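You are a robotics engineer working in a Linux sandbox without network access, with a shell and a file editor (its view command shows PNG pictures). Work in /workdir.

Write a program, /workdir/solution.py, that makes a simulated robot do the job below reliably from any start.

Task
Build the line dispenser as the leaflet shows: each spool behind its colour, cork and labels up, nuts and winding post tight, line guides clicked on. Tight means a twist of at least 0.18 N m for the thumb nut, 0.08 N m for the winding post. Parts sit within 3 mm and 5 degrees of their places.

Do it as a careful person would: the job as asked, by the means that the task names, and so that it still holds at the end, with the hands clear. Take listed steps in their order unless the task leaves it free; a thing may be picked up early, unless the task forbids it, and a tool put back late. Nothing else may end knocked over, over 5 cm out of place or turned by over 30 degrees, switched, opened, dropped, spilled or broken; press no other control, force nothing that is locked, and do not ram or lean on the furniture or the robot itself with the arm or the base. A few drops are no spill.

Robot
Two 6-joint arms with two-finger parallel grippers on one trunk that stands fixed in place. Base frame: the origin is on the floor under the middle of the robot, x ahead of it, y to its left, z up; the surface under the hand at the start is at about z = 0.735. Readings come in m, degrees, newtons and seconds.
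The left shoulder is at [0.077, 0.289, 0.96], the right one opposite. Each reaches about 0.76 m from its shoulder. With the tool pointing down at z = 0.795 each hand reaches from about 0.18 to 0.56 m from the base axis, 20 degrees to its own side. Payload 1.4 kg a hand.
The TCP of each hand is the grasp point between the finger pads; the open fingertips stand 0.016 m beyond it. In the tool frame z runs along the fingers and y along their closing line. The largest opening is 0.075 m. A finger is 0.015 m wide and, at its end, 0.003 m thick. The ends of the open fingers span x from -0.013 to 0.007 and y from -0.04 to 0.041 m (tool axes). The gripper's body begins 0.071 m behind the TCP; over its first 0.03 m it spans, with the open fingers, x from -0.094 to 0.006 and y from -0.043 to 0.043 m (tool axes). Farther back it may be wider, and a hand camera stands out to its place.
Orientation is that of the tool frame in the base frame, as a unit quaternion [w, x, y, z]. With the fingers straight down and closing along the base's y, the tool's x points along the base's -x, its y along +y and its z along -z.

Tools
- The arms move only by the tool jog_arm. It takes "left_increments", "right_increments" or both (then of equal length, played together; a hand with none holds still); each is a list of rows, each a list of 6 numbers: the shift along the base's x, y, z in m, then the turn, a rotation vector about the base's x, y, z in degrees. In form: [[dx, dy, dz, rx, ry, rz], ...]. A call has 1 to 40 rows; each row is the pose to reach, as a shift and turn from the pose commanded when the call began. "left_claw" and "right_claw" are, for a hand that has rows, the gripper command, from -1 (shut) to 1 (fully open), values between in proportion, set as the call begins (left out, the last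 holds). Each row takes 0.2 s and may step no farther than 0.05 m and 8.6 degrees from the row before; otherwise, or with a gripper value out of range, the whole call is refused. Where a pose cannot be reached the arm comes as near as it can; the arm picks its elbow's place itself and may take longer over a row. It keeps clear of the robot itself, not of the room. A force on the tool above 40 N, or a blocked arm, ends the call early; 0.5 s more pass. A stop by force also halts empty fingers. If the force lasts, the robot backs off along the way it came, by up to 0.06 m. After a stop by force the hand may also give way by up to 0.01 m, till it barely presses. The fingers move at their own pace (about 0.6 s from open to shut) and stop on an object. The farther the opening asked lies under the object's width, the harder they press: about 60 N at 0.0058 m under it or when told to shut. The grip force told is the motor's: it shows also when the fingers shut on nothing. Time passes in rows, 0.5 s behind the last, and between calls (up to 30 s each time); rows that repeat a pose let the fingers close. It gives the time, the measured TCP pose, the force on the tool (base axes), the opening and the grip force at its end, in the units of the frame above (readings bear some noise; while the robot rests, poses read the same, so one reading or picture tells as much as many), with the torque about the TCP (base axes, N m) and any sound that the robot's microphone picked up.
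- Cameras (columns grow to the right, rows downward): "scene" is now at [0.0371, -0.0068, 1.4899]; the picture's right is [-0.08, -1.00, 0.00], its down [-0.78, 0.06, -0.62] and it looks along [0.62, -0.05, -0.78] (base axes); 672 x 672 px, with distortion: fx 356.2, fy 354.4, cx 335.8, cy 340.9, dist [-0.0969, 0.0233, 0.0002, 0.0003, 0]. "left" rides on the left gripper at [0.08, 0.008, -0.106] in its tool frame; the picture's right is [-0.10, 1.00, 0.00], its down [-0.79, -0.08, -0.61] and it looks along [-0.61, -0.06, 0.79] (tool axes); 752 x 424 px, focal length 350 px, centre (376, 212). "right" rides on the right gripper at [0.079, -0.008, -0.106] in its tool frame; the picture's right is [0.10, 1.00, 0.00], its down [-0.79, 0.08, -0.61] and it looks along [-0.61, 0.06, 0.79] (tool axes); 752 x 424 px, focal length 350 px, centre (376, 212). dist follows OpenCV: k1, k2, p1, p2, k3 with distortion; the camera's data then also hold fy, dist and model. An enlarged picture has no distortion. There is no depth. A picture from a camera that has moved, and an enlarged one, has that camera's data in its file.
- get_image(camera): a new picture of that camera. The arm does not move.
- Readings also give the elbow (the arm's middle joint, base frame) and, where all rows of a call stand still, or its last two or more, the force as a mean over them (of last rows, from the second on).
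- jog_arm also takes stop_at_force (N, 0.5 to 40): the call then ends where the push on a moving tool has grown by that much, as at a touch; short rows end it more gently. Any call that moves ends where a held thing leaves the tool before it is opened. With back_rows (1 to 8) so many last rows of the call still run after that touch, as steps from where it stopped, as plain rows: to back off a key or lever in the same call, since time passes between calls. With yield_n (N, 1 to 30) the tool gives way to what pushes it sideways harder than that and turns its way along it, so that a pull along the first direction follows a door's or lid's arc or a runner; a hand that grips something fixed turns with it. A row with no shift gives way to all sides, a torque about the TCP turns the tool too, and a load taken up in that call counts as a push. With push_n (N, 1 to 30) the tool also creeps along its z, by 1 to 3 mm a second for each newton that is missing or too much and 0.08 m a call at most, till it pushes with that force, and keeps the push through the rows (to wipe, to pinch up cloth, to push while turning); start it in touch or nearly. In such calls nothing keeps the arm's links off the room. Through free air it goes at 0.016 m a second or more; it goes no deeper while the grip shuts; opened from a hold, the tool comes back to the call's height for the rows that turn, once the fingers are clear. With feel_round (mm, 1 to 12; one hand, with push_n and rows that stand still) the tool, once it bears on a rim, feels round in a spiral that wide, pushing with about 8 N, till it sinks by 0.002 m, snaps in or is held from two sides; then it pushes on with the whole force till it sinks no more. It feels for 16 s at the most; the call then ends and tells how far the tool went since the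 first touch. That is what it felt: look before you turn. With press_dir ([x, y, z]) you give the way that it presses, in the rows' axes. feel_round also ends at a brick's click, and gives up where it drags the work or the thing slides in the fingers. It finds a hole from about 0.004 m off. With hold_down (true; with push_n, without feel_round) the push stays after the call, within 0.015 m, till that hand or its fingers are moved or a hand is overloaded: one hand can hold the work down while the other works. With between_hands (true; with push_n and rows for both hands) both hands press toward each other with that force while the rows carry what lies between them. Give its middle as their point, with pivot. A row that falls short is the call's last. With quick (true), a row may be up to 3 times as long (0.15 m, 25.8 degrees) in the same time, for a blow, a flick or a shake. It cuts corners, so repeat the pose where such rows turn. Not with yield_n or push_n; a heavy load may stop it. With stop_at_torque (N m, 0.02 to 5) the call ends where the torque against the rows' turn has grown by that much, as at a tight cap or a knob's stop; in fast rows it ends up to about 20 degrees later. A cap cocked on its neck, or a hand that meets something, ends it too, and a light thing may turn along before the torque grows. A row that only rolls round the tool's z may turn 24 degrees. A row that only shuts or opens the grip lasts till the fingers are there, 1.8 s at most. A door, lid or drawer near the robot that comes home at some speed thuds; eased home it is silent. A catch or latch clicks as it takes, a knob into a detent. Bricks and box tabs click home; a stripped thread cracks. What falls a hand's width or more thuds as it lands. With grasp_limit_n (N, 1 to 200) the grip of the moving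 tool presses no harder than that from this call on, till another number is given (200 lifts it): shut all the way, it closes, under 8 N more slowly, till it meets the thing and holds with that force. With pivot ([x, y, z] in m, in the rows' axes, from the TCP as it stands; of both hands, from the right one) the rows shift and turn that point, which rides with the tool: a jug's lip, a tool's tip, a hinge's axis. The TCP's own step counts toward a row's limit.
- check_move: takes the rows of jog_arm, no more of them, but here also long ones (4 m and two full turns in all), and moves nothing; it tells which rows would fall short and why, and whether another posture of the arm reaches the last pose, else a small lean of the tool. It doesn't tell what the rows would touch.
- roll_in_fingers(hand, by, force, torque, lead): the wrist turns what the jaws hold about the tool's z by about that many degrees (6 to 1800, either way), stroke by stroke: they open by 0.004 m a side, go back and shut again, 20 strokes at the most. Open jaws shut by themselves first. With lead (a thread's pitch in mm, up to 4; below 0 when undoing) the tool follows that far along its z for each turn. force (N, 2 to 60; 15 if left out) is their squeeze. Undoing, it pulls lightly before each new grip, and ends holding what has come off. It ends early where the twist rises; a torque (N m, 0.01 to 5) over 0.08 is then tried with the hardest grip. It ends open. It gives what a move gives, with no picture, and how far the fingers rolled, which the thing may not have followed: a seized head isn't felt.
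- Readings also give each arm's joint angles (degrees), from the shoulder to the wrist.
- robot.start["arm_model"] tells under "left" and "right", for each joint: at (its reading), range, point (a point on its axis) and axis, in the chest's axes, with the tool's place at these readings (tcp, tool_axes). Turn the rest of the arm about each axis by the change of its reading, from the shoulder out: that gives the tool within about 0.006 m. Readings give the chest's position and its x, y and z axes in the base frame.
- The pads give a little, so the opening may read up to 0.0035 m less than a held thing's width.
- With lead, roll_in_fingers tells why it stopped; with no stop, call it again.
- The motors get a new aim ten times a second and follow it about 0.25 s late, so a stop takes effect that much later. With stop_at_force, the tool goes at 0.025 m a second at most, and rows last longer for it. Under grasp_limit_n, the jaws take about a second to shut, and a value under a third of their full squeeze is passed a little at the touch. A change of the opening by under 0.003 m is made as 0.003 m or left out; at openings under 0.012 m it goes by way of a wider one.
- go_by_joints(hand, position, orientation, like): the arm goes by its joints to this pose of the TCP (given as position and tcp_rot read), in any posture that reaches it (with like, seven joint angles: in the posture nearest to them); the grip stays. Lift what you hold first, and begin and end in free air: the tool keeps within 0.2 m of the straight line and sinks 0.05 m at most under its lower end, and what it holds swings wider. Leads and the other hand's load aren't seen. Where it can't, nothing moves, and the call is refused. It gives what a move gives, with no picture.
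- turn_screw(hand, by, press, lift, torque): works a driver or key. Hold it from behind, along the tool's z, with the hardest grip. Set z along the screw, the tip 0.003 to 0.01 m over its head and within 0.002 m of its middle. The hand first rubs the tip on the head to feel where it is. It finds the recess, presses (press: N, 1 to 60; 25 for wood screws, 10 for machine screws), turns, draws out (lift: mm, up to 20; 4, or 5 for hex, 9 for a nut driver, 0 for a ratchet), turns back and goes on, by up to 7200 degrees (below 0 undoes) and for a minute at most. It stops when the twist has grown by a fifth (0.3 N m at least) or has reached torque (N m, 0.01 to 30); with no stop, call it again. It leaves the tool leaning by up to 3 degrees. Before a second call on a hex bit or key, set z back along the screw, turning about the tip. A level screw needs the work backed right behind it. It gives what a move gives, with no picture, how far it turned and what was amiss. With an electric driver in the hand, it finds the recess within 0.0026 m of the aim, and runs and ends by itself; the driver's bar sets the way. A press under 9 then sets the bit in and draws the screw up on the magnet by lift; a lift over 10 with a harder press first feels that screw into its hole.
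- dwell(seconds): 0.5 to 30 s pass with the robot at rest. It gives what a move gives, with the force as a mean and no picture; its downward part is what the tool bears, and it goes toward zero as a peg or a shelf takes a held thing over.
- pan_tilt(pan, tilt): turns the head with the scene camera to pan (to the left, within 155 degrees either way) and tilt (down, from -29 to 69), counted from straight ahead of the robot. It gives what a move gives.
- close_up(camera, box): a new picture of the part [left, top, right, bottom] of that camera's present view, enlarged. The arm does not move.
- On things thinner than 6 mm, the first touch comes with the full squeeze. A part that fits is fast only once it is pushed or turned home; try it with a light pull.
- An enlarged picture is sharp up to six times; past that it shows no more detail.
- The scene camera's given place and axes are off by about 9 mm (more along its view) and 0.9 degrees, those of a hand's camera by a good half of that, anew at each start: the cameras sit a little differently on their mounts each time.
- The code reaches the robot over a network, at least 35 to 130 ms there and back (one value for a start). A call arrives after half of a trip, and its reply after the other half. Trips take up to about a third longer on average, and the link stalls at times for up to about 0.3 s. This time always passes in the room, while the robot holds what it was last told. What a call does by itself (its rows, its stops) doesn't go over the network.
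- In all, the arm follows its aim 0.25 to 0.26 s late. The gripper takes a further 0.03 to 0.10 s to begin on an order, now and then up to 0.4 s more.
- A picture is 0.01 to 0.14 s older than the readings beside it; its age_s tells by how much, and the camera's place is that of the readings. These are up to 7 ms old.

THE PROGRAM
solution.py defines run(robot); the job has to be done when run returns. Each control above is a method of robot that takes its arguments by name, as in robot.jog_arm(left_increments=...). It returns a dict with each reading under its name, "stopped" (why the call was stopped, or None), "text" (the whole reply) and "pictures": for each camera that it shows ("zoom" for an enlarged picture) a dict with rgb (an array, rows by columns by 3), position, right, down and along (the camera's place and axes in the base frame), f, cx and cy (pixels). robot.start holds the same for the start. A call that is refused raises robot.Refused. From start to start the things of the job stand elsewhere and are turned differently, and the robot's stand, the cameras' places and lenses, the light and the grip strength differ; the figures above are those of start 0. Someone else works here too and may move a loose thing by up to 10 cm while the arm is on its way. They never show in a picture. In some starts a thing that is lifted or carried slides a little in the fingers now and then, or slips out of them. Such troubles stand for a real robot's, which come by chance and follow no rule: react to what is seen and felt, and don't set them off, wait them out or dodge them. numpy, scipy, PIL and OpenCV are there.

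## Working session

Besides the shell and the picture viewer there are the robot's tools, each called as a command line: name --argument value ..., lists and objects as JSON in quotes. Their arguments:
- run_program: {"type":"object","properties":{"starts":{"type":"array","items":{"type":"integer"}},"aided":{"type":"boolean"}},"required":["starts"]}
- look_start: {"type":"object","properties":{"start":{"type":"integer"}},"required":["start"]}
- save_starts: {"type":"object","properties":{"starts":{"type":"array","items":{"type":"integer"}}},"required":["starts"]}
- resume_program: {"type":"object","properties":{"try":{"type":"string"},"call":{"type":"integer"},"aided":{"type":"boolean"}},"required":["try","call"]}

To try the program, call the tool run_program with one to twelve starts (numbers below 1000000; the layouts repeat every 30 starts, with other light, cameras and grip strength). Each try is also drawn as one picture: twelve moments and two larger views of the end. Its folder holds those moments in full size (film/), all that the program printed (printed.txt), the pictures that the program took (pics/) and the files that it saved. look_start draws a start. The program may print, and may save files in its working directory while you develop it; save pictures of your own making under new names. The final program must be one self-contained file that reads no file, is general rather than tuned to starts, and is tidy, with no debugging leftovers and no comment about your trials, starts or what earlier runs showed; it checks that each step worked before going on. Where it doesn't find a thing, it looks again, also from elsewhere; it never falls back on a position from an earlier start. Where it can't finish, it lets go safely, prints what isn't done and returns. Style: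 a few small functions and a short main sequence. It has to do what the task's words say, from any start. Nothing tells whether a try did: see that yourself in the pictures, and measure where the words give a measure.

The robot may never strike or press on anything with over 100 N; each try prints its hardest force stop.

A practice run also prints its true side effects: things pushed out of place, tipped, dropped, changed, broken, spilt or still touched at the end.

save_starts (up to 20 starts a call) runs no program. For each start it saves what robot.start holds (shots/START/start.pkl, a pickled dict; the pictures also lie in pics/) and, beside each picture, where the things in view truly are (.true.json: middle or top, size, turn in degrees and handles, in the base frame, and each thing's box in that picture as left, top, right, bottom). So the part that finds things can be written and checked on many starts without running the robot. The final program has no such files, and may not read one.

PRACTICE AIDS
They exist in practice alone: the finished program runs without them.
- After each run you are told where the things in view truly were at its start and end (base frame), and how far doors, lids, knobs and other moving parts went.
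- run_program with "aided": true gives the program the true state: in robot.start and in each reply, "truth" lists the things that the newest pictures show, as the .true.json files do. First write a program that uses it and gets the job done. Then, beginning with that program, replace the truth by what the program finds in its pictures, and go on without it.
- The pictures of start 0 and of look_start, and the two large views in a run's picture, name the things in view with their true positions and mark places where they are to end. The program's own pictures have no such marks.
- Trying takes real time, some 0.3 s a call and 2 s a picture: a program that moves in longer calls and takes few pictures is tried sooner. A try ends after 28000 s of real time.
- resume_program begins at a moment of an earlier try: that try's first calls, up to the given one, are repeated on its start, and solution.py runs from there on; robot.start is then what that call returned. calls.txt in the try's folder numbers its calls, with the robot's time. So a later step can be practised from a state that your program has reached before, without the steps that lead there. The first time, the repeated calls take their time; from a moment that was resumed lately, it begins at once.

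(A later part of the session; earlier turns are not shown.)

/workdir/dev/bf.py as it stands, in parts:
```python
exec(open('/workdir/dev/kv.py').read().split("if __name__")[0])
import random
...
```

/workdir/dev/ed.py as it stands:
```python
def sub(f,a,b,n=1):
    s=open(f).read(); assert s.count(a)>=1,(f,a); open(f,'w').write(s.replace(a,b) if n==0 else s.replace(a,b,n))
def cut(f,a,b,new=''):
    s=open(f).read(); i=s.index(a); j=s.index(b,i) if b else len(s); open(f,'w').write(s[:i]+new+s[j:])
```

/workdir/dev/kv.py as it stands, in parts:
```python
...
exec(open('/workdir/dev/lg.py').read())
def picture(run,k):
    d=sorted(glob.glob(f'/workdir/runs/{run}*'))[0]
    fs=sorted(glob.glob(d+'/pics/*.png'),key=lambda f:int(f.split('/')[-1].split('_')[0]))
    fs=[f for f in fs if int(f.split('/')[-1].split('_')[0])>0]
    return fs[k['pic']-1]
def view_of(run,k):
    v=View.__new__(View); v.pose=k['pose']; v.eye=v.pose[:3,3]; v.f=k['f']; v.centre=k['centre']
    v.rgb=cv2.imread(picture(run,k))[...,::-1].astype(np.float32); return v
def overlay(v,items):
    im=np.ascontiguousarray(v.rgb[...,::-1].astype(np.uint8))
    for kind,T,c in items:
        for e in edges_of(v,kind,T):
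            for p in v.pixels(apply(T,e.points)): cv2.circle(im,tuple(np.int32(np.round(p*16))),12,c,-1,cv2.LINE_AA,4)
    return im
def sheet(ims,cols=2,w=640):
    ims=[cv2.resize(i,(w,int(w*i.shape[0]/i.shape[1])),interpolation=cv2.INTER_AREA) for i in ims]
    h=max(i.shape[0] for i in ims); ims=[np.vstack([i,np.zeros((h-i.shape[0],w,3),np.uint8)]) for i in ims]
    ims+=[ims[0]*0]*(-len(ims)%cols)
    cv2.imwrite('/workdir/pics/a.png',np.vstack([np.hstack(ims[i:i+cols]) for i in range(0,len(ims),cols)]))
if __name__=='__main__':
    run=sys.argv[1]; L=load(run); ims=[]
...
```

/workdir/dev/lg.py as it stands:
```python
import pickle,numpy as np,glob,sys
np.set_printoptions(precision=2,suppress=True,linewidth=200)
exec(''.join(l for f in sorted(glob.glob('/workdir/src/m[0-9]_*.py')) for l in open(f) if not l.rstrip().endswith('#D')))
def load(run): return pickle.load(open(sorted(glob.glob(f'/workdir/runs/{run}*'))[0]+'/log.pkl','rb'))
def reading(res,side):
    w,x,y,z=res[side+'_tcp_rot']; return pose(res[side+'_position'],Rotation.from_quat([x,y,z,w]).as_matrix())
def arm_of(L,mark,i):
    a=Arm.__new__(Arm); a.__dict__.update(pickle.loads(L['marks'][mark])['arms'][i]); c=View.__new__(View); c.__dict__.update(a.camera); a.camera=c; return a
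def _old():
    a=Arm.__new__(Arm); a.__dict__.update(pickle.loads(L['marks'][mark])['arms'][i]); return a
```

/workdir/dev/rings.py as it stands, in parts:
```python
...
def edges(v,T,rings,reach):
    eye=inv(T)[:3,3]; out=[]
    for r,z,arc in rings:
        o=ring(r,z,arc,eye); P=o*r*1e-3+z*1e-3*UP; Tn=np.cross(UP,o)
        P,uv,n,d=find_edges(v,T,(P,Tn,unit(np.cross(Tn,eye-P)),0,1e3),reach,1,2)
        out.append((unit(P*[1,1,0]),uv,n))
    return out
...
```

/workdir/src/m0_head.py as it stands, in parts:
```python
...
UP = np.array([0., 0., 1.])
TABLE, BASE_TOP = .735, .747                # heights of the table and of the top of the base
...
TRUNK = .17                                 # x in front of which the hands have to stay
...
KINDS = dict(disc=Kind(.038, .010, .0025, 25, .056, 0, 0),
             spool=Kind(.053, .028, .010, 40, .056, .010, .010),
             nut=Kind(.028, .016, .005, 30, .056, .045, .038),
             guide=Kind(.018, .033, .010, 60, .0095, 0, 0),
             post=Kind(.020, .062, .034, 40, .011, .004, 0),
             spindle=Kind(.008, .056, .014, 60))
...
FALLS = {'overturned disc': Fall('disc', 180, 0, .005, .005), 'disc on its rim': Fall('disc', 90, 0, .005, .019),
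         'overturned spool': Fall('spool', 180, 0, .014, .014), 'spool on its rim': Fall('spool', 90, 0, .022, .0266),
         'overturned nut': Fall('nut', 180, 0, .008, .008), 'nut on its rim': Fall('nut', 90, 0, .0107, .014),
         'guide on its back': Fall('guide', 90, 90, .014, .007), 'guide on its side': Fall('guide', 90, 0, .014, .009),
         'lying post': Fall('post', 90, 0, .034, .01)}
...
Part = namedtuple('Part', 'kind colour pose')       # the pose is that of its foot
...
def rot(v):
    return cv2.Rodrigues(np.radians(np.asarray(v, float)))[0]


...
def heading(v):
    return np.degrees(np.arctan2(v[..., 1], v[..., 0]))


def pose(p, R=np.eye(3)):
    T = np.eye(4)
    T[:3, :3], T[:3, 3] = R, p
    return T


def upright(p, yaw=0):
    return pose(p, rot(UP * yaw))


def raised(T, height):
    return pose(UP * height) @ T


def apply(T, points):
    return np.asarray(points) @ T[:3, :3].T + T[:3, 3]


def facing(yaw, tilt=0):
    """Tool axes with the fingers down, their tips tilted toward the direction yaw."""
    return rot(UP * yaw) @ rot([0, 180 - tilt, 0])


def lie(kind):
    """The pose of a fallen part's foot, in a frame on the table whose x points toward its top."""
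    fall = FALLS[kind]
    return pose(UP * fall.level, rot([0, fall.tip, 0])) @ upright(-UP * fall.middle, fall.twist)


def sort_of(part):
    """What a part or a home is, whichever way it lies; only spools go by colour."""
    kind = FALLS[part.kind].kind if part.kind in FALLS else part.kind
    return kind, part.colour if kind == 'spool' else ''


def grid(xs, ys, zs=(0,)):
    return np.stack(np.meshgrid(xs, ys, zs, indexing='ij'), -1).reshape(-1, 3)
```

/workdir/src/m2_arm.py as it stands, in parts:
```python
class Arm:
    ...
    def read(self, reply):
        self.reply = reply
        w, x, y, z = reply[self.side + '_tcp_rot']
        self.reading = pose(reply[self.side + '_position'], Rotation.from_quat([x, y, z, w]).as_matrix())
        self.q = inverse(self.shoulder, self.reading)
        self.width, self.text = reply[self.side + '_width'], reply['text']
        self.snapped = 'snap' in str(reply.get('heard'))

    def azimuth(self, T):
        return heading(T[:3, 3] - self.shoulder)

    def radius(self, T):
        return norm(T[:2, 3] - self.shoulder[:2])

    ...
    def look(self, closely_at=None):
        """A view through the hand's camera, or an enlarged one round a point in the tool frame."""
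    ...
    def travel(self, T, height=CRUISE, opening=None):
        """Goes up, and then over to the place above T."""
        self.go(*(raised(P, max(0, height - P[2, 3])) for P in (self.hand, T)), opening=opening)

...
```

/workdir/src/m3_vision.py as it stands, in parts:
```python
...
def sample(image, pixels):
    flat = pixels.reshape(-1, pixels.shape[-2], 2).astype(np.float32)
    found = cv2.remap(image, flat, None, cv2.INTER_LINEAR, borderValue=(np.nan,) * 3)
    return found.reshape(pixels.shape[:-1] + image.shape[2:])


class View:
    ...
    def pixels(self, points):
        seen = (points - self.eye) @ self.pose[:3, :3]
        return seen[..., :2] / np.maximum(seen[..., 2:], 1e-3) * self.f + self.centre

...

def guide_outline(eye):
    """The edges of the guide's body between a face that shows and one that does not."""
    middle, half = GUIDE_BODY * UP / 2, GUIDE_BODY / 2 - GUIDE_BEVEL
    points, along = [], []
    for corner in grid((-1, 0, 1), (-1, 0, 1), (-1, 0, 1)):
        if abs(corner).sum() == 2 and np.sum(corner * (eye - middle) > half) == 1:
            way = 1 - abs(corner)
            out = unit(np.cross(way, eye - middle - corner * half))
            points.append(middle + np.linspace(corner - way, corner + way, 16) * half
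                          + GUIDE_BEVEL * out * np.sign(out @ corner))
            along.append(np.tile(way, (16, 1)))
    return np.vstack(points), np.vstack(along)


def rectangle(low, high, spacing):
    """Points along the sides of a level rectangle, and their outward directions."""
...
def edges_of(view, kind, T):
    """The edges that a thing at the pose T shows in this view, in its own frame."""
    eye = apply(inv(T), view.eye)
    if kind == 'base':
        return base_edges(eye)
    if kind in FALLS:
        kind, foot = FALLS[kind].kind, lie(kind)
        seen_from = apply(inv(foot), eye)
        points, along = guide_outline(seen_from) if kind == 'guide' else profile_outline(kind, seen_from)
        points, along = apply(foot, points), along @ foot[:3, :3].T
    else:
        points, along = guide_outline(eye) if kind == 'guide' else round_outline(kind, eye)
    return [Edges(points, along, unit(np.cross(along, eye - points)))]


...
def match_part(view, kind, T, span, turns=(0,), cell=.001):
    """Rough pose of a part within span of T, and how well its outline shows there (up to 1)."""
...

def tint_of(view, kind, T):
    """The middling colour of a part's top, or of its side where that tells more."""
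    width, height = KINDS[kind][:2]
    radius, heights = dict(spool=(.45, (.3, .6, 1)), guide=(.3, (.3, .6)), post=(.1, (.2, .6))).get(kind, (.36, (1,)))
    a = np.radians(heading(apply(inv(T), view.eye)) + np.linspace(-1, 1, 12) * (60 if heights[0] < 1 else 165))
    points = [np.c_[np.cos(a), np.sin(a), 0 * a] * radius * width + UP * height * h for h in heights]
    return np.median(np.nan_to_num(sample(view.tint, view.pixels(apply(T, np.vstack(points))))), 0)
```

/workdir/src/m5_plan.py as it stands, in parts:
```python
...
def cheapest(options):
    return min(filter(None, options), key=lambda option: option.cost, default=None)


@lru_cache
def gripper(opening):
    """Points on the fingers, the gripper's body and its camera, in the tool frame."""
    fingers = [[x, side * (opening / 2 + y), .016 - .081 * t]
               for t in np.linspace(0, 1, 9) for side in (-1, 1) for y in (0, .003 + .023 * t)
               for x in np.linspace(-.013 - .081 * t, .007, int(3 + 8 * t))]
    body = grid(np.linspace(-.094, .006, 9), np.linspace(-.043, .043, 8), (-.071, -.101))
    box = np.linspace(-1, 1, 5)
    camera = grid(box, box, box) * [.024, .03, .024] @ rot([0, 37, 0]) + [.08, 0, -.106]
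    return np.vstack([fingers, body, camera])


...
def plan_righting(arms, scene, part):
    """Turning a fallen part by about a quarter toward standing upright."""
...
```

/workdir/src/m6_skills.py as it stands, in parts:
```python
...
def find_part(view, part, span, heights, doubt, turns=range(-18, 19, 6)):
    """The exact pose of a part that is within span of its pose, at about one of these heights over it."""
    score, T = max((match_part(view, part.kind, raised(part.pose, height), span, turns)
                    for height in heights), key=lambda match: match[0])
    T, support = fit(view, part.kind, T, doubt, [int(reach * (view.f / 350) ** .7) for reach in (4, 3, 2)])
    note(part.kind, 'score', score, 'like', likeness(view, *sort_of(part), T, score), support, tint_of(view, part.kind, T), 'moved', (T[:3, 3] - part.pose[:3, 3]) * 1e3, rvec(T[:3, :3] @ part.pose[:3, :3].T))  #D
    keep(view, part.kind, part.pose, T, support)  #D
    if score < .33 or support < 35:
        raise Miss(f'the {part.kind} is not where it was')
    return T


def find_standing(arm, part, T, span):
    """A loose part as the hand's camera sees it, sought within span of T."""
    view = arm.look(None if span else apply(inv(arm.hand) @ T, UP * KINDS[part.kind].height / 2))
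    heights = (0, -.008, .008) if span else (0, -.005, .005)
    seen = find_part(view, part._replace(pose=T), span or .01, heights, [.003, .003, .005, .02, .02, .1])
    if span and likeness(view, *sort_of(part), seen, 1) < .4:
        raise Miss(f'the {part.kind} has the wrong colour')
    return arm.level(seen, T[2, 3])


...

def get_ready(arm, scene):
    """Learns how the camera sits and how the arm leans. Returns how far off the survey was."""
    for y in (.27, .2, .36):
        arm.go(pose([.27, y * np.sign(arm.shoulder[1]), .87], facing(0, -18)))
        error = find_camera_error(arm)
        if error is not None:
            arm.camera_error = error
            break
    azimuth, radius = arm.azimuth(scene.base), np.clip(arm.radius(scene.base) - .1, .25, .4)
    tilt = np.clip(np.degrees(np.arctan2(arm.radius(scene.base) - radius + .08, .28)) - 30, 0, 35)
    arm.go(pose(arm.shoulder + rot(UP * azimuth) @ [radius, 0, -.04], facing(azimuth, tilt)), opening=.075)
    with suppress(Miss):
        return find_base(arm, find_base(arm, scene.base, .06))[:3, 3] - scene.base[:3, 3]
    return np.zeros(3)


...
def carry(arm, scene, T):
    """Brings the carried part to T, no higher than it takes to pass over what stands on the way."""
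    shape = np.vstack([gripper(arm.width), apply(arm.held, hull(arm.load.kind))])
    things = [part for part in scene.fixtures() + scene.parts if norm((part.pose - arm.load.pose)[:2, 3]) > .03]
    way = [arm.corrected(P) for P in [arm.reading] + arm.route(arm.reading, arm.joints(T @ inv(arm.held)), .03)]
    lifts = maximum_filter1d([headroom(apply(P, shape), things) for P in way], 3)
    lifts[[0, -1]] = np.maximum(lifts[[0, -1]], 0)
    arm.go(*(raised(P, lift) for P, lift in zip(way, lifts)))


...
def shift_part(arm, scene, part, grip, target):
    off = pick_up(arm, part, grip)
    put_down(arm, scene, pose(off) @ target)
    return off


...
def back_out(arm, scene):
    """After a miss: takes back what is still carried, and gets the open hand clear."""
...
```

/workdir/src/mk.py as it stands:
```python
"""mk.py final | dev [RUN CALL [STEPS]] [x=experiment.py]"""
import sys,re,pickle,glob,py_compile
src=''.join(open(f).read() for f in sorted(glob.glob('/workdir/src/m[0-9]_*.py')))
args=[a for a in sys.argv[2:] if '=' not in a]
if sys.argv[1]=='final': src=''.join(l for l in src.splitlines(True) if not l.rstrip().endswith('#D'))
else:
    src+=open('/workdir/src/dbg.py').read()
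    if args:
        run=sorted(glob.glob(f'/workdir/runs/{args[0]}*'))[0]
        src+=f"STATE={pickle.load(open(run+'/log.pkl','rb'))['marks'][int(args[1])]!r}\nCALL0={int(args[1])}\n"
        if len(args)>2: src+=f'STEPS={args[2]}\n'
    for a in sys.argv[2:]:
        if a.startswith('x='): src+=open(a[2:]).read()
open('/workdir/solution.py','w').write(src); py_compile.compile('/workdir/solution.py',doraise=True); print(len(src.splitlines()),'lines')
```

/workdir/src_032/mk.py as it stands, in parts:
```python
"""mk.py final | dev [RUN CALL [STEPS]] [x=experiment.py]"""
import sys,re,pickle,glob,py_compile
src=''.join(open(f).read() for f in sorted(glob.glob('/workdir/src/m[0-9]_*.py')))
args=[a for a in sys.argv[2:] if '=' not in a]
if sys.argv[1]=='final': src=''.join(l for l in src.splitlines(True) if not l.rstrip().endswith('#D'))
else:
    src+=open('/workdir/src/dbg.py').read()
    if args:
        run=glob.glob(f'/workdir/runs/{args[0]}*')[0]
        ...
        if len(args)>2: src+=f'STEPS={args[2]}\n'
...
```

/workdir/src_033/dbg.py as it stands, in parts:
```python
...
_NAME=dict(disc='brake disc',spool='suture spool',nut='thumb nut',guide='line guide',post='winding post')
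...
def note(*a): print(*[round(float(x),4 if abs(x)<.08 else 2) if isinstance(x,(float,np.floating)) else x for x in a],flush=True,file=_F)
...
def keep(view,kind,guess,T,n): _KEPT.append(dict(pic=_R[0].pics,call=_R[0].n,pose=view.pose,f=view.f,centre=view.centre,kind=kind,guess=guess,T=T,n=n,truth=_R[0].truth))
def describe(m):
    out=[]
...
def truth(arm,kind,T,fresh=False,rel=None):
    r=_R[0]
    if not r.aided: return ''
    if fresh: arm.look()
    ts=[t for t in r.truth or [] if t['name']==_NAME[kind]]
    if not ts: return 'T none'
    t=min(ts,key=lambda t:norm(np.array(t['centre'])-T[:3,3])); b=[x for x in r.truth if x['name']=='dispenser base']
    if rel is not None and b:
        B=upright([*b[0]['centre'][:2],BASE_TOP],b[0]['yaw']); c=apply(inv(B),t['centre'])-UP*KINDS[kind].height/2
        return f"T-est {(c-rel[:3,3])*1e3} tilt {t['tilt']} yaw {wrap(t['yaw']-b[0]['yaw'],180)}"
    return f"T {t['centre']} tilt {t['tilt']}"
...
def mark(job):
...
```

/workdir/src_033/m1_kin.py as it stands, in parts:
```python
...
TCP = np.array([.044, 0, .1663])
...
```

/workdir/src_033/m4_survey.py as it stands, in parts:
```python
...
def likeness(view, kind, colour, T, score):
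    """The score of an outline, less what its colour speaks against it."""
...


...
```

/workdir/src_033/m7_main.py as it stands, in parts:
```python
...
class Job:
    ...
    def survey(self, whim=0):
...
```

```bash
cd /workdir/src; python - <<'E'
exec(open('/workdir/dev/ed.py').read())
f='m6_skills.py'
sub(f,"'like', likeness(view, *sort_of(part), T, score), support, tint_of(view, part.kind, T), 'moved'","support, 'moved'")
sub(f,"    if span and likeness(view, *sort_of(part), seen, 1) < .4:","    if span and part.kind not in FALLS and likeness(view, *sort_of(part), seen, 1) < .4:")
sub(f,"def get_ready(arm, scene):",'''def look_at(arm, T, height, short):
    """Holds the open hand that high over T and that far short of it, with T in view ahead of the fingers."""
    way = rot(UP * arm.azimuth(T))[:, 0]
    place = T[:3, 3] + UP * height + way * (np.clip(arm.radius(T) - short, .22, .42) - arm.radius(T))
    place[0] = max(place[0], TRUNK + .11)
    tilt = np.degrees(np.arctan2((T[:3, 3] - place) @ way + .08, height + .106)) - 29
    arm.travel(pose(place, facing(arm.azimuth(T), np.clip(tilt, -20, 35))), opening=.075)


def examine(arm, scene, part):
    """Looks closely at how a part lies."""
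    look_at(arm, part.pose, .115, .02)
    wide, close = arm.look(), arm.look(apply(inv(arm.hand) @ part.pose, UP * .01))
    keep(wide, 'wide ' + part.kind + ':' + part.colour, part.pose, part.pose, 0)  #D
    keep(close, 'close ' + part.kind + ':' + part.colour, part.pose, part.pose, 0)  #D
    return np.zeros(3)


def get_ready(arm, scene):''')
cut(f,"    azimuth, radius = arm.azimuth(scene.base), np.clip","    with suppress(Miss):\n        return find_base","    look_at(arm, scene.base, .17, .1)\n")
E
cat > x3.py <<'E'
def experiment(job):
    r=job.robot
    for k in list(FALLS):
        f=FALLS[k]
        if f.tip==90: FALLS['m'+k]=f._replace(tip=-90,middle=KINDS[f.kind].height-f.middle if f.kind=='spool' else f.middle); KINDS['m'+k]=KINDS[k]
    def tell(kind,T):
        ts=[t for t in r.truth or [] if t['name']==_NAME[kind]]
        if ts: t=min(ts,key=lambda t:norm(np.array(t['centre'])-T[:3,3])); note('TRUE',kind,t['centre'],t['tilt'],t['yaw'],'expected',T[:3,3]*1e3,heading(T[:3,0]))
    for kind in ('disc','spool','nut','guide','post'):
      try:
        scene=job.survey(); mark(job)
        parts=[p for p in scene.parts if p.kind==kind]
        if kind=='guide': parts=[p._replace(pose=p.pose@upright(0,a)) for p in parts for a in (0,180)]
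        m=cheapest(m for m in (plan_righting(job.arms,scene,p) for p in parts) if m and not m.blockers)
        if not m: note('no plan',kind); continue
        arm,part,grip,target=m.details; note('PLAN',kind,arm.side,*describe(m))
        off=shift_part(arm,scene,part,grip,target)
        name={'guide':'guide on its side','post':'lying post'}.get(kind,kind+' on its rim')
        T=pose(off)@target; c=apply(T,UP*FALLS[name].middle); T=upright([*c[:2],TABLE],heading(T[:3,2]))
        lying=Part(name,part.colour,T); examine(arm,scene,lying); tell(kind,T)
        scene=job.survey(); tell(kind,T)
        if kind in('guide','post'): continue
        scene.parts=[p for p in scene.parts if norm(p.pose[:2,3]-T[:2,3])>.03]
        c=apply(T@lie(name),UP*FALLS['m'+name].middle); lying=Part('m'+name,part.colour,upright([*c[:2],TABLE],heading(T[:3,0])+180)); scene.parts.append(lying)
        m=plan_righting(job.arms,scene,lying)
        if not m: note('no plan 2',kind); continue
        arm,part,grip,target=m.details; note('PLAN2',kind,arm.side,*describe(m))
        off=shift_part(arm,scene,part,grip,target)
        T=upright([*(pose(off)@target)[:2,3],TABLE]); examine(arm,scene,Part('overturned '+kind,part.colour,T)); tell(kind,T)
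      except Miss as e:
        note('MISS',e); back_out(arm,scene)
    job.survey()
E
python mk.py dev 033_start9 107 x=x3.py; grep -n "mark" ../runs/033_start3/notes.txt | head -7 | tr '\n' ' '; grep -A2 "mark 107" ../runs/033_start9/notes.txt
```

```text
1602 lines
1:---- mark 1 7:---- mark 15 13:---- mark 29 36:---- mark 54 55:---- mark 75 83:---- mark 107 97:---- mark 130 ---- mark 107
SCENE -0.58 [360.  -6.] -72.0 12 of 12 offset [  2.62 -14.06  -0.  ] t=169.0 call=110 pics=34
MOVE shift_part right disc  [625. -69.] 22 tilt 32 to [460. 140.]
```

resume_program --try "033_start9" --call 107 --aided true

```text
start 9: the program crashed; ended at 255 s after 54 calls; force stops 0; side effects: disp brake is still touched; picture: runs/034_start9/film.png
truly, at the start (base frame, m): dispenser base middle [0.497, 0.045, 0.769], turned -88.0 degrees; brake disc middle [0.627, -0.074, 0.74], turned -98.0 degrees; suture spool middle [0.54, 0.329, 0.749], turned -106.0 degrees; brake disc middle [0.547, 0.414, 0.74], turned 177.0 degrees; suture spool middle [0.583, 0.241, 0.749], turned -64.0 degrees; brake disc middle [0.665, 0.056, 0.74], turned -173.0 degrees; suture spool middle [0.41, 0.252, 0.749], turned -52.0 degrees; thumb nut middle [0.496, -0.213, 0.747], turned 3.0 degrees; line guide middle [0.406, -0.217, 0.755], turned -79.0 degrees; thumb nut middle [0.499, -0.283, 0.747], turned 3.0 degrees; line guide middle [0.408, -0.269, 0.755], turned -99.0 degrees; thumb nut middle [0.502, -0.353, 0.747], turned 3.0 degrees; line guide middle [0.411, -0.321, 0.755], turned -82.0 degrees; winding post middle [0.418, -0.372, 0.77], turned 3.0 degrees; fittings tray middle [0.449, -0.29, 0.74], turned -87.0 degrees
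truly, at the end (base frame, m): dispenser base middle [0.36, -0.008, 0.769], turned -72.0 degrees; brake disc middle [0.271, -0.179, 0.753], turned 2.0 degrees; suture spool middle [0.54, 0.329, 0.749], turned -106.0 degrees; brake disc middle [0.358, 0.088, 0.752], turned 80.0 degrees; suture spool middle [0.583, 0.241, 0.749], turned -64.0 degrees; brake disc middle [0.665, 0.056, 0.74], turned -173.0 degrees; suture spool middle [0.41, 0.252, 0.749], turned -52.0 degrees; thumb nut middle [0.496, -0.213, 0.747], turned 3.0 degrees; line guide middle [0.406, -0.217, 0.755], turned -79.0 degrees; thumb nut middle [0.499, -0.283, 0.747], turned 3.0 degrees; line guide middle [0.408, -0.269, 0.755], turned -99.0 degrees; thumb nut middle [0.502, -0.353, 0.747], turned 3.0 degrees; line guide middle [0.411, -0.321, 0.755], turned -82.0 degrees; fittings tray middle [0.449, -0.29, 0.74], turned -87.0 degrees
Traceback (most recent call last):
  File "solution.py", line 1598, in experiment
    off=shift_part(arm,scene,part,grip,target)
  File "solution.py", line 1246, in shift_part
    put_down(arm, scene, pose(off) @ target)
    ~~~~~~~~^^^^^^^^^^^^^^^^^^^^^^^^^^^^^^^^
  File "solution.py", line 1233, in put_down
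    carry(arm, scene, raised(T, .025))
    ~~~~~^^^^^^^^^^^^^^^^^^^^^^^^^^^^^
  File "solution.py", line 1227, in carry
    arm.go(*(raised(P, lift) for P, lift in zip(way, lifts)))
    ~~~~~~^^^^^^^^^^^^^^^^^^^^^^^^^^^^^^^^^^^^^^^^^^^^^^^^^^^
  File "solution.py", line 281, in go
    self.play(poses[1:] + poses[-1:], opening)
    ~~~~~~~~~^^^^^^^^^^^^^^^^^^^^^^^^^^^^^^^^^
  File "solution.py", line 254, in play
    raise Miss(self.reply['stopped'] or 'a pose is out of reach')
<run_path>.Miss: a pose is out of reach

During handling of the above exception, another exception occurred:

Traceback (most recent call last):
  File "solution.py", line 1562, in run
    if 'experiment' in globals(): return experiment(job)
                                         ~~~~~~~~~~^^^^^
  File "solution.py", line 1601, in experiment
    note('MISS',e); back_out(arm,scene)
                    ~~~~~~~~^^^^^^^^^^^
  File "solution.py", line 1420, in back_out
    put_down(arm, scene, arm.load.pose)
    ~~~~~~~~^^^^^^^^^^^^^^^^^^^^^^^^^^^
  File "solution.py", line 1240, in put_down
    note('down', (arm.hand @ arm.held)[:3, 3] * 1e3, truth(arm, kind, arm.hand @ arm.held, True))  #D
                                                     ~~~~~^^^^^^^^^^^^^^^^^^^^^^^^^^^^^^^^^^^^^^
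  File "solution.py", line 1524, in truth
    ts=[t for t in r.truth or [] if t['name']==_NAME[kind]]
                                               ~~~~~^^^^^^
KeyError: 'mdisc on its rim'
```

```bash
cd /workdir; grep -vE "creep|off " runs/034_start9/notes.txt | cut -c1-260 | head -30; python - <<'E'
exec(open('/workdir/dev/lg.py').read())
L=load('034_start9')
print([ (n,res['right_position'],res['right_joint angles']) for n,name,kw,res,p in L['log'] if name=='jog_arm'][-9:-5])
E
grep -n "out of reach" runs/034_start9/*.txt | cut -c1-600 | head -3; grep -h "out of reach" runs/033_*/notes.txt | cut -c1-300
```

```text
SCENE -0.58 [360.  -6.] -72.0 12 of 12 offset [  2.62 -14.06  -0.  ] t=168.9 call=110 pics=2
---- mark 110
PLAN disc right disc  [625. -69.] -158 tilt 42 to [ 280. -180.]
disc score 0.82 89 moved [ 4.35 -4.53  1.55] [-0.17 -0.46  0.01]
disc score 0.82 104 moved [-2.19  0.33  0.  ] [-0.62 -0.24 -1.89]
disc score 0.82 105 moved [0.05 0.04 0.6 ] [-0.56 -0.31 -3.12]
disc score 0.8 104 moved [ 0.11 -0.15 -0.11] [-0.66 -0.26 -0.16]
shut 0.036 [-0.45 -0.63 -0.85]
down [ 281.58 -187.15  750.74] T [0.288, -0.183, 0.754] tilt 80
TRUE disc [0.288, -0.18, 0.754] 90 6.0 expected [ 282.01 -179.4   735.  ] 93.61
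SCENE -0.58 [360.  -6.] -72.0 11 of 12 offset [  2.62 -14.06  -0.  ] t=215.9 call=138 pics=11
TRUE disc [0.288, -0.18, 0.754] 90 6.0 expected [ 282.01 -179.4   735.  ] 93.61
PLAN2 disc right mdisc on its rim  [ 282.01 -179.4 ] -86 tilt 38 to [ 300. -260.]
mdisc on its rim score 0.61 89 moved [ 8.26 -0.51 -8.89] [-0.57 -0.03  1.6 ]
mdisc on its rim score 0.49 61 moved [-10.21  -2.82   4.73] [1.69 0.22 5.14]
mdisc on its rim score 0.48 66 moved [-6.31 -0.48 -7.04] [1.38 0.24 0.1 ]
mdisc on its rim score 0.51 70 moved [ 0.46 -0.59  0.67] [0.74 0.15 0.12]
shut 0.0365 [ 0.16 -1.28  0.73]
  !! 152 right hand out of reach, approached as far as the arm can: row 12 (row 12: the arm would meet the robot's body; short by 0.003 m and 5.0 degrees)
MISS a pose is out of reach
END t=255.0 call=161 pics=16
[(151, [0.2787, -0.1942, 0.7906], [-7.7, 30.2, 0.0, 137.8, 25.9, 52.0, 66.6]), (152, [0.2449, -0.2388, 0.7854], [-13.1, 23.4, 0.0, 141.9, 24.7, 50.2, -8.1]), (153, [0.2495, -0.2401, 0.7983], [-13.1, 19.7, 0.0, 141.6, 27.1, 50.2, -9.0]), (155, [0.2765, -0.1944, 0.7941], [-8.2, 29.2, 0.0, 138.7, 25.5, 51.2, 65.3])]
runs/034_start9/notes.txt:33:  !! 152 right hand out of reach, approached as far as the arm can: row 12 (row 12: the arm would meet the robot's body; short by 0.003 m and 5.0 degrees)
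runs/034_start9/notes.txt:34:MISS a pose is out of reach
runs/034_start9/printed.txt:17:    raise Miss(self.reply['stopped'] or 'a pose is out of reach')
  !! 704 right hand out of reach, approached as far as the arm can: row 1 (row 1: the arm can't take that pose from this posture; short by 0.0 m and 3.0 degrees)
MISS a pose is out of reach
  !! 262 left hand out of reach, approached as far as the arm can: row 5 (row 5: the arm would meet the robot's body; short by 0.005 m and 1.0 degrees)
MISS a pose is out of reach
```

```bash
cd /workdir/src; python - <<'E'
exec(open('/workdir/dev/ed.py').read())
sub('dbg.py',"    r=_R[0]\n    if not r.aided","    r=_R[0]; kind=FALLS[kind].kind if kind in FALLS else kind\n    if not r.aided")
f='m5_plan.py'
sub(f,"    return np.vstack([fingers, body, camera])","    wrist = grid((-.03, .03), (-.03, .03)) - TCP\n    return np.vstack([fingers, body, camera, wrist])")
sub(f,"Points on the fingers, the gripper's body and its camera,","Points on the fingers, the gripper's body, its camera and the wrist,")
f='m6_skills.py'
sub(f,"    lifts = maximum_filter1d(","    way = [pose([max(0, TRUNK - apply(P, shape)[:, 0].min()), 0, 0]) @ P for P in way]\n    lifts = maximum_filter1d(")
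E
python mk.py dev 033_start9 107 x=x3.py
```

```text
1604 lines
```

resume_program --try "033_start9" --call 107 --aided true

```text
start 9: the program ran to its end; ended at 537 s after 229 calls; force stops 0; side effects: none; picture: runs/035_start9/film.png
truly, at the start (base frame, m): dispenser base middle [0.497, 0.045, 0.769], turned -88.0 degrees; brake disc middle [0.627, -0.074, 0.74], turned -98.0 degrees; suture spool middle [0.54, 0.329, 0.749], turned -106.0 degrees; brake disc middle [0.547, 0.414, 0.74], turned 177.0 degrees; suture spool middle [0.583, 0.241, 0.749], turned -64.0 degrees; brake disc middle [0.665, 0.056, 0.74], turned -173.0 degrees; suture spool middle [0.41, 0.252, 0.749], turned -52.0 degrees; thumb nut middle [0.496, -0.213, 0.747], turned 3.0 degrees; line guide middle [0.406, -0.217, 0.755], turned -79.0 degrees; thumb nut middle [0.499, -0.283, 0.747], turned 3.0 degrees; line guide middle [0.408, -0.269, 0.755], turned -99.0 degrees; thumb nut middle [0.502, -0.353, 0.747], turned 3.0 degrees; line guide middle [0.411, -0.321, 0.755], turned -82.0 degrees; winding post middle [0.418, -0.372, 0.77], turned 3.0 degrees; fittings tray middle [0.449, -0.29, 0.74], turned -87.0 degrees
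truly, at the end (base frame, m): dispenser base middle [0.36, -0.008, 0.769], turned -72.0 degrees; brake disc middle [0.305, -0.288, 0.74], turned -168.0 degrees; suture spool middle [0.54, 0.329, 0.749], turned -106.0 degrees; brake disc middle [0.358, 0.088, 0.752], turned 80.0 degrees; suture spool middle [0.583, 0.241, 0.749], turned -64.0 degrees; brake disc middle [0.665, 0.056, 0.74], turned -173.0 degrees; suture spool middle [0.306, 0.395, 0.749], turned -36.0 degrees; thumb nut middle [0.295, 0.218, 0.749], turned 135.0 degrees; line guide middle [0.283, -0.254, 0.744], turned 80.0 degrees; thumb nut middle [0.499, -0.283, 0.747], turned 3.0 degrees; line guide middle [0.408, -0.269, 0.755], turned -99.0 degrees; thumb nut middle [0.502, -0.353, 0.747], turned 3.0 degrees; line guide middle [0.411, -0.321, 0.755], turned -82.0 degrees; winding post middle [0.418, -0.372, 0.77], turned 3.0 degrees; fittings tray middle [0.449, -0.29, 0.74], turned -87.0 degrees
```

```bash
cd /workdir; grep -vE "creep|off |score|SCENE|mark" runs/035_start9/notes.txt | cut -c1-200 | head -50; cat > dev/ex.py <<'E'
"""ex.py RUN.. : the close pictures of examine"""
exec(open('/workdir/dev/kv.py').read().split("if __name__")[0])
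ims=[]
for run in sys.argv[1:]:
    for k in load(run)['kept']:
        if k['kind'].startswith('close'):
            v=view_of(run,k); kind=k['kind'][6:].split(':')[0]; im=overlay(v,[])
            cv2.putText(im,f"{k['call']} {kind}",(5,25),0,.8,(0,255,255),2); ims.append(im)
sheet(ims,4,400)
E
python dev/ex.py 035_start9
```

```text
PLAN disc right disc  [625. -69.] -158 tilt 42 to [ 280. -180.]
shut 0.036 [-0.44  0.84 -0.94]
down [ 280.67 -188.06  751.59] T [0.287, -0.183, 0.754] tilt 80
TRUE disc [0.286, -0.18, 0.754] 90 5.0 expected [ 282.   -179.33  735.  ] 93.61
TRUE disc [0.286, -0.18, 0.754] 90 5.0 expected [ 282.   -179.33  735.  ] 93.61
PLAN2 disc right mdisc on its rim  [ 282.   -179.33] -86 tilt 38 to [ 300. -260.]
shut 0.0362 [-0.04  3.77 -1.18]
down [ 304.77 -257.48  747.74] T [0.298, -0.285, 0.741] tilt 177
PLAN spool left spool brown [411. 253.] 172 tilt 42 to [340. 300.]
shut 0.0516 [0.99 0.3  0.01]
down [337.16 297.11 749.82] T none
PLAN2 spool left mspool on its rim brown [344.   305.94] -115 tilt 42 to [300. 380.]
shut 0.0514 [ 0.16  0.85 -0.54]
down [295.91 376.34 751.38] T none
PLAN nut right nut  [ 498. -210.] 102 tilt 38 to [ 300. -260.]
shut 0.0269 [1.28 1.22 0.52]
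down [ 289.65 -259.28  758.18] T [0.288, -0.265, 0.759] tilt 81
TRUE nut [0.275, -0.256, 0.743] 0 47.0 expected [ 290.76 -272.95  735.  ] -105.54
TRUE nut [0.275, -0.256, 0.743] 0 47.0 expected [ 290.76 -272.95  735.  ] -105.54
PLAN2 nut left mnut on its rim  [ 290.76 -272.95] 74 tilt 42 to [300. 200.]
shut 0.0269 [-3.23  0.89 -1.48]
down [277.75 203.52 738.7 ] T [0.295, 0.215, 0.749] tilt 80
TRUE nut [0.295, 0.218, 0.749] 90 135.0 expected [281.55 203.2  735.  ] 0.0
PLAN guide right guide  [ 410. -215.] 100 tilt 38 to [ 300. -240.]
shut 0.013 [0.26 0.8  1.08]
down [ 286.35 -238.27  746.07] T none
TRUE guide [0.283, -0.254, 0.744] 90 80.0 expected [ 288.14 -255.24  735.  ] -100.96
TRUE guide [0.283, -0.254, 0.744] 90 80.0 expected [ 288.14 -255.24  735.  ] -100.96
PLAN post right post  [ 421. -366.] -100 tilt 38 to [ 420. -480.]
MISS the post is not where it was
END t=537.1 call=336 pics=77
```

View /workdir/pics/a.png

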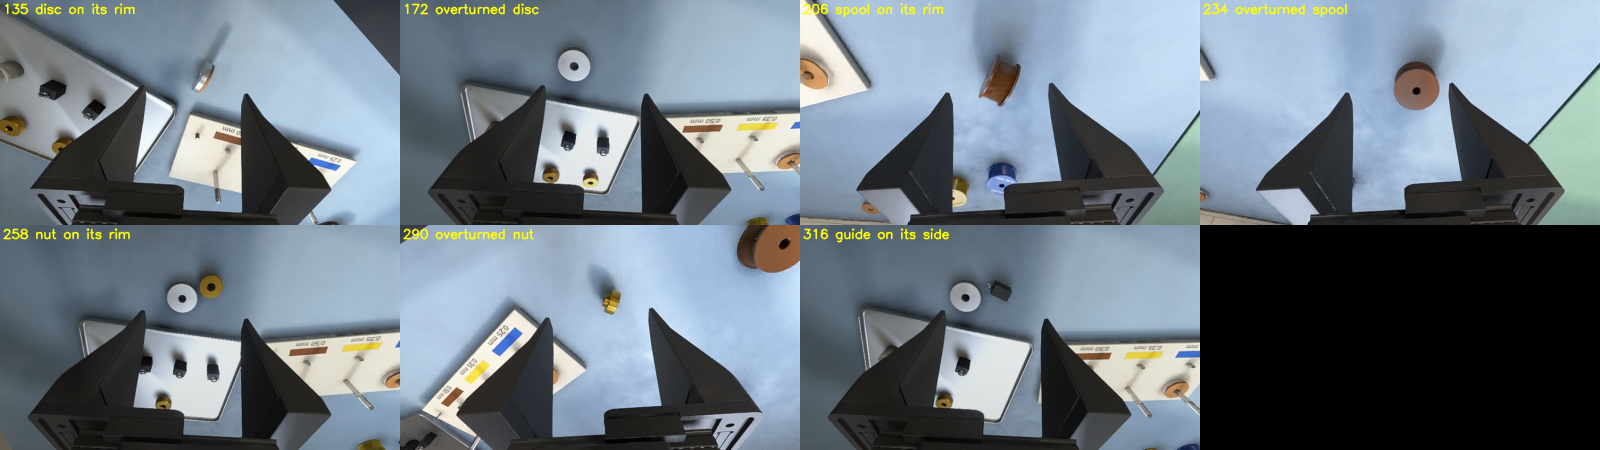

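```bash
cd /workdir/src; python - <<'E'
exec(open('/workdir/dev/ed.py').read())
f='m3_vision.py'
sub(f,"def guide_outline(eye):\n    \"\"\"The edges of the guide's body between a face that shows and one that does not.\"\"\"",
"def guide_outline(eye, eyelet=False):\n    \"\"\"The edges of the guide's body between a face that shows and one that does not, and of its eyelet.\"\"\"")
sub(f,"""            along.append(np.tile(way, (16, 1)))
""","""            along.append(np.tile(way, (16, 1)))
    for a in range(-110, 111, 10) if eyelet else ():
        points.append(.0275 * UP + rot([0, a, 0]) @ UP * .0052)
        along.append(rot([0, a, 0])[:, 0])
""")
sub(f,"guide_outline(seen_from) if","guide_outline(seen_from, True) if")
cut(f,"def tint_of(view",None,'''def tint_of(view, kind, T):
    """The middling colour of a part's top, or of its side where that tells more."""
    if kind in FALLS:
        width, height = KINDS[FALLS[kind].kind][:2]
        across = np.array([-.25, 0, .25]) * width
        points = apply(lie(kind), grid(across, across, np.array([.1, .3, .5]) * height))
    else:
        width, height = KINDS[kind][:2]
        radius, heights = dict(spool=(.45, (.3, .6, 1)), guide=(.3, (.3, .6)), post=(.1, (.2, .6))).get(kind, (.36, (1,)))
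        a = np.radians(heading(apply(inv(T), view.eye)) + np.linspace(-1, 1, 12) * (60 if heights[0] < 1 else 165))
        points = np.vstack([np.c_[np.cos(a), np.sin(a), 0 * a] * radius * width + UP * height * h for h in heights])
    return np.median(np.nan_to_num(sample(view.tint, view.pixels(apply(T, points)))), 0)


def lettering(view, T):
    """How much of the upper face of a spool at T shows edges."""
    points = np.vstack([np.outer(np.linspace(.011, .022, 12), rot(UP * a)[:, 0]) for a in range(0, 360, 3)])
    grain = sample(view.grain, view.pixels(apply(raised(T, KINDS['spool'].height), points)))
    return np.mean(norm(grain, axis=-1) > .5)
''')
E
cat > ../dev/cl.py <<'E'
"""cl.py RUN.. : classification on the pictures of examine"""
exec(open('/workdir/dev/kv.py').read().split("if __name__")[0])
import time
ims=[]
for run in sys.argv[1:]:
    K=load(run)['kept']
    for w,k in zip(K,K[1:]):
        if k['kind'].startswith('close'):
            if w['pic']==k['pic']: w=dict(w,pic=w['pic']-1)
            wide,close=view_of(run,w),view_of(run,k); kind,col=k['kind'][6:].split(':'); sort=sort_of(Part(kind,col,0)); res=[]; t0=time.time()
            for kd in [sort[0]]+[n for n,f in FALLS.items() if f.kind==sort[0]]:
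                s0,T=match_part(wide,kd,k['T'],.03,range(0,360,15),.0015)
                try: T=find_part(close,Part(kd,col,T),.004,(0,-.006,.006),[.003,.003,.005,.02,.02,.1],range(-12,13,4))
                except Miss: pass
                res.append((match_part(close,kd,T,0)[0],kd,T,s0))
            res.sort(key=lambda r:-r[0]); _,kd,T,_=res[0]
            print(k['call'],kind,'|',' | '.join(f'{r[1]} {r[0]:.2f} ({r[3]:.2f})' for r in res),tint_of(close,kd,T),round(lettering(close,T),2) if 'spool' in kd else '',round(time.time()-t0,1))
            im=overlay(close,[(kd,T,(0,255,0))]); c=np.int32(np.clip(close.pixels(T[:3,3]),200,np.array(im.shape[1::-1])-200)); im=im[c[1]-200:c[1]+200,c[0]-200:c[0]+200].copy()
            cv2.putText(im,f"{k['call']} {kd}",(5,25),0,.8,(0,255,255),2); ims.append(im)
sheet(ims,4,380)
E
cd ..; python dev/cl.py 035_start9
```

```text
135 disc on its rim | disc -0.02 (0.24) | overturned disc -0.03 (0.25) | disc on its rim -0.06 (0.34) [0.34 0.09 0.08]  0.6
172 overturned disc | overturned disc 0.05 (0.30) | disc on its rim 0.03 (0.35) | disc -0.02 (0.35) [0.55 0.11 0.1 ]  0.7
206 spool on its rim | overturned spool 0.07 (0.32) | spool on its rim -0.00 (0.28) | spool -0.05 (0.32) [-0.04 -0.02 -0.03] 0.12 1.6
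234 overturned spool | overturned spool 0.01 (0.26) | spool on its rim 0.01 (0.24) | spool -0.03 (0.24) [-0.11 -0.01 -0.03] 0.08 1.5
258 nut on its rim | overturned nut 0.01 (0.37) | nut -0.04 (0.42) | nut on its rim -0.07 (0.34) [0.65 0.12 0.1 ]  0.7
290 overturned nut | nut 0.01 (0.38) | overturned nut 0.01 (0.40) | nut on its rim -0.03 (0.31) [-0.01 -0.01 -0.02]  0.7
316 guide on its side | guide 0.11 (0.50) | guide on its side 0.10 (0.45) | guide on its back 0.01 (0.40) [0.64 0.12 0.1 ]  1.8
```

View /workdir/pics/a.png

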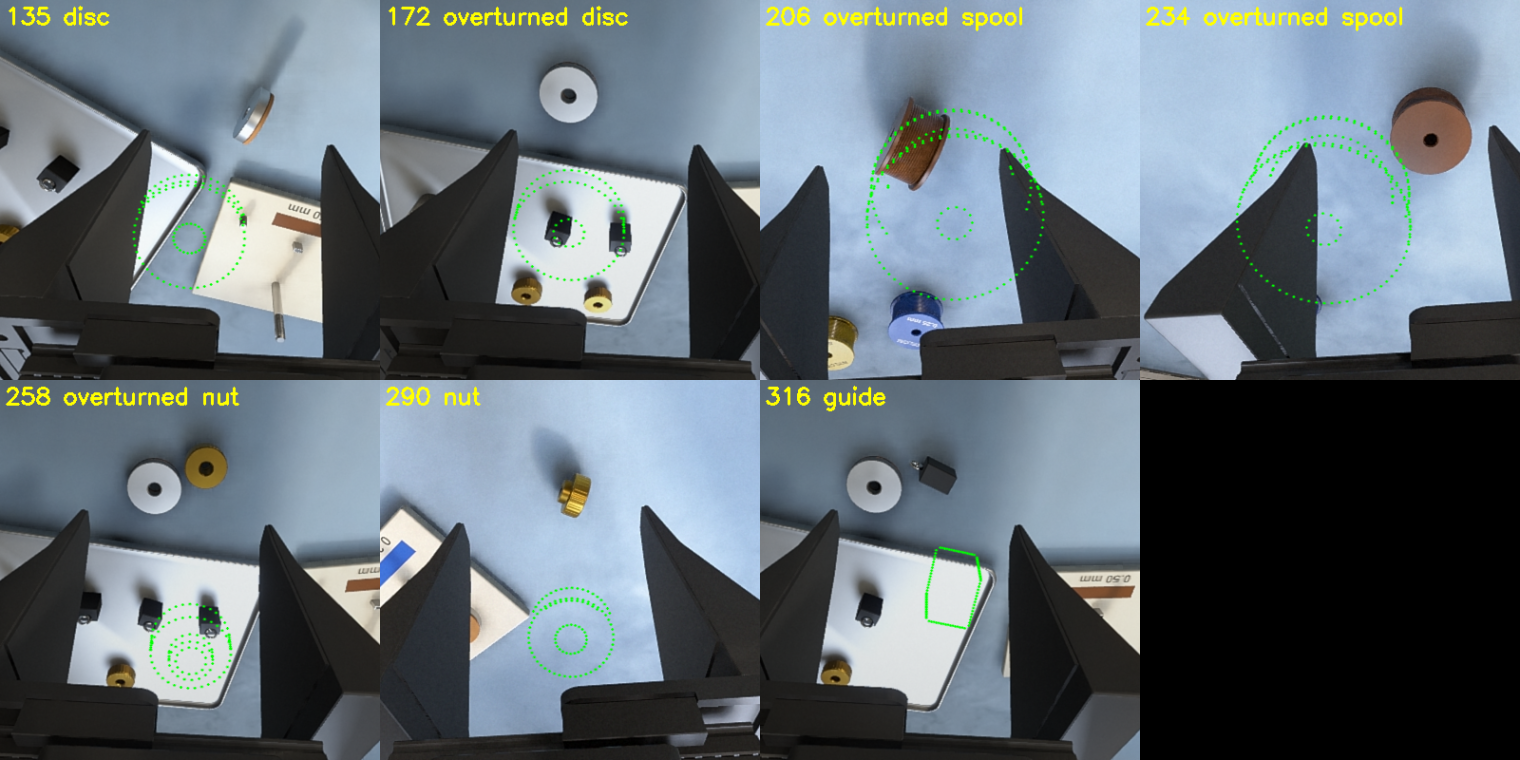

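```bash
cd /workdir; ls runs/035_start9/pics | grep png | head -14 | tr '\n' ' '; echo; ls runs/033_start9/pics | grep png | head -6 | tr '\n' ' '; ls runs/035_start9/pics | grep -c png; ls runs/033_start9/pics | grep -c png
```

```text
131_zoom.png 133_zoom.png 134_zoom.png 137_right.png 140_zoom.png 142_zoom.png 145_zoom.png 156_right.png 161_right.png 162_zoom.png 165_zoom.png 166_zoom.png 168_right.png 172_zoom.png 
000_left.png 000_right.png 000_scene.png 005_zoom.png 006_zoom.png 010_left.png 78
222
```

```bash
cd /workdir; python - <<'E'
exec(open('/workdir/dev/ed.py').read())
sub('dev/kv.py',"    return fs[k['pic']-1]","    return fs[-total(run):][k['pic']-1]")
sub('dev/kv.py',"def picture(run,k):","@lru_cache\ndef total(run): return sum(len(e[4]) for e in load(run)['log'])\ndef picture(run,k):")
E
python dev/cl.py 035_start9
```

```text
135 disc on its rim | disc on its rim 0.63 (0.48) | overturned disc 0.14 (0.20) | disc 0.13 (0.20) [-0.2   0.11  0.12]  0.7
172 overturned disc | overturned disc 0.92 (0.86) | disc 0.90 (0.84) | disc on its rim 0.22 (0.33) [0.34 0.1  0.07]  0.7
206 spool on its rim | spool on its rim 0.46 (0.59) | overturned spool 0.12 (0.31) | spool 0.08 (0.23) [-1.18  0.54  0.61] 0.5 1.6
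234 overturned spool | spool 0.94 (0.88) | overturned spool 0.84 (0.83) | spool on its rim 0.17 (0.28) [-0.91  0.38  0.25] 0.0 1.6
258 nut on its rim | nut 0.90 (0.89) | overturned nut 0.57 (0.66) | nut on its rim 0.13 (0.35) [-0.36  0.35  1.02]  0.6
290 overturned nut | nut on its rim 0.58 (0.43) | nut 0.29 (0.44) | overturned nut 0.22 (0.42) [-0.92  0.29  0.93]  0.6
316 guide on its side | guide on its side 0.70 (0.64) | guide 0.70 (0.64) | guide on its back 0.42 (0.50) [-0.75  0.1   0.06]  1.6
```

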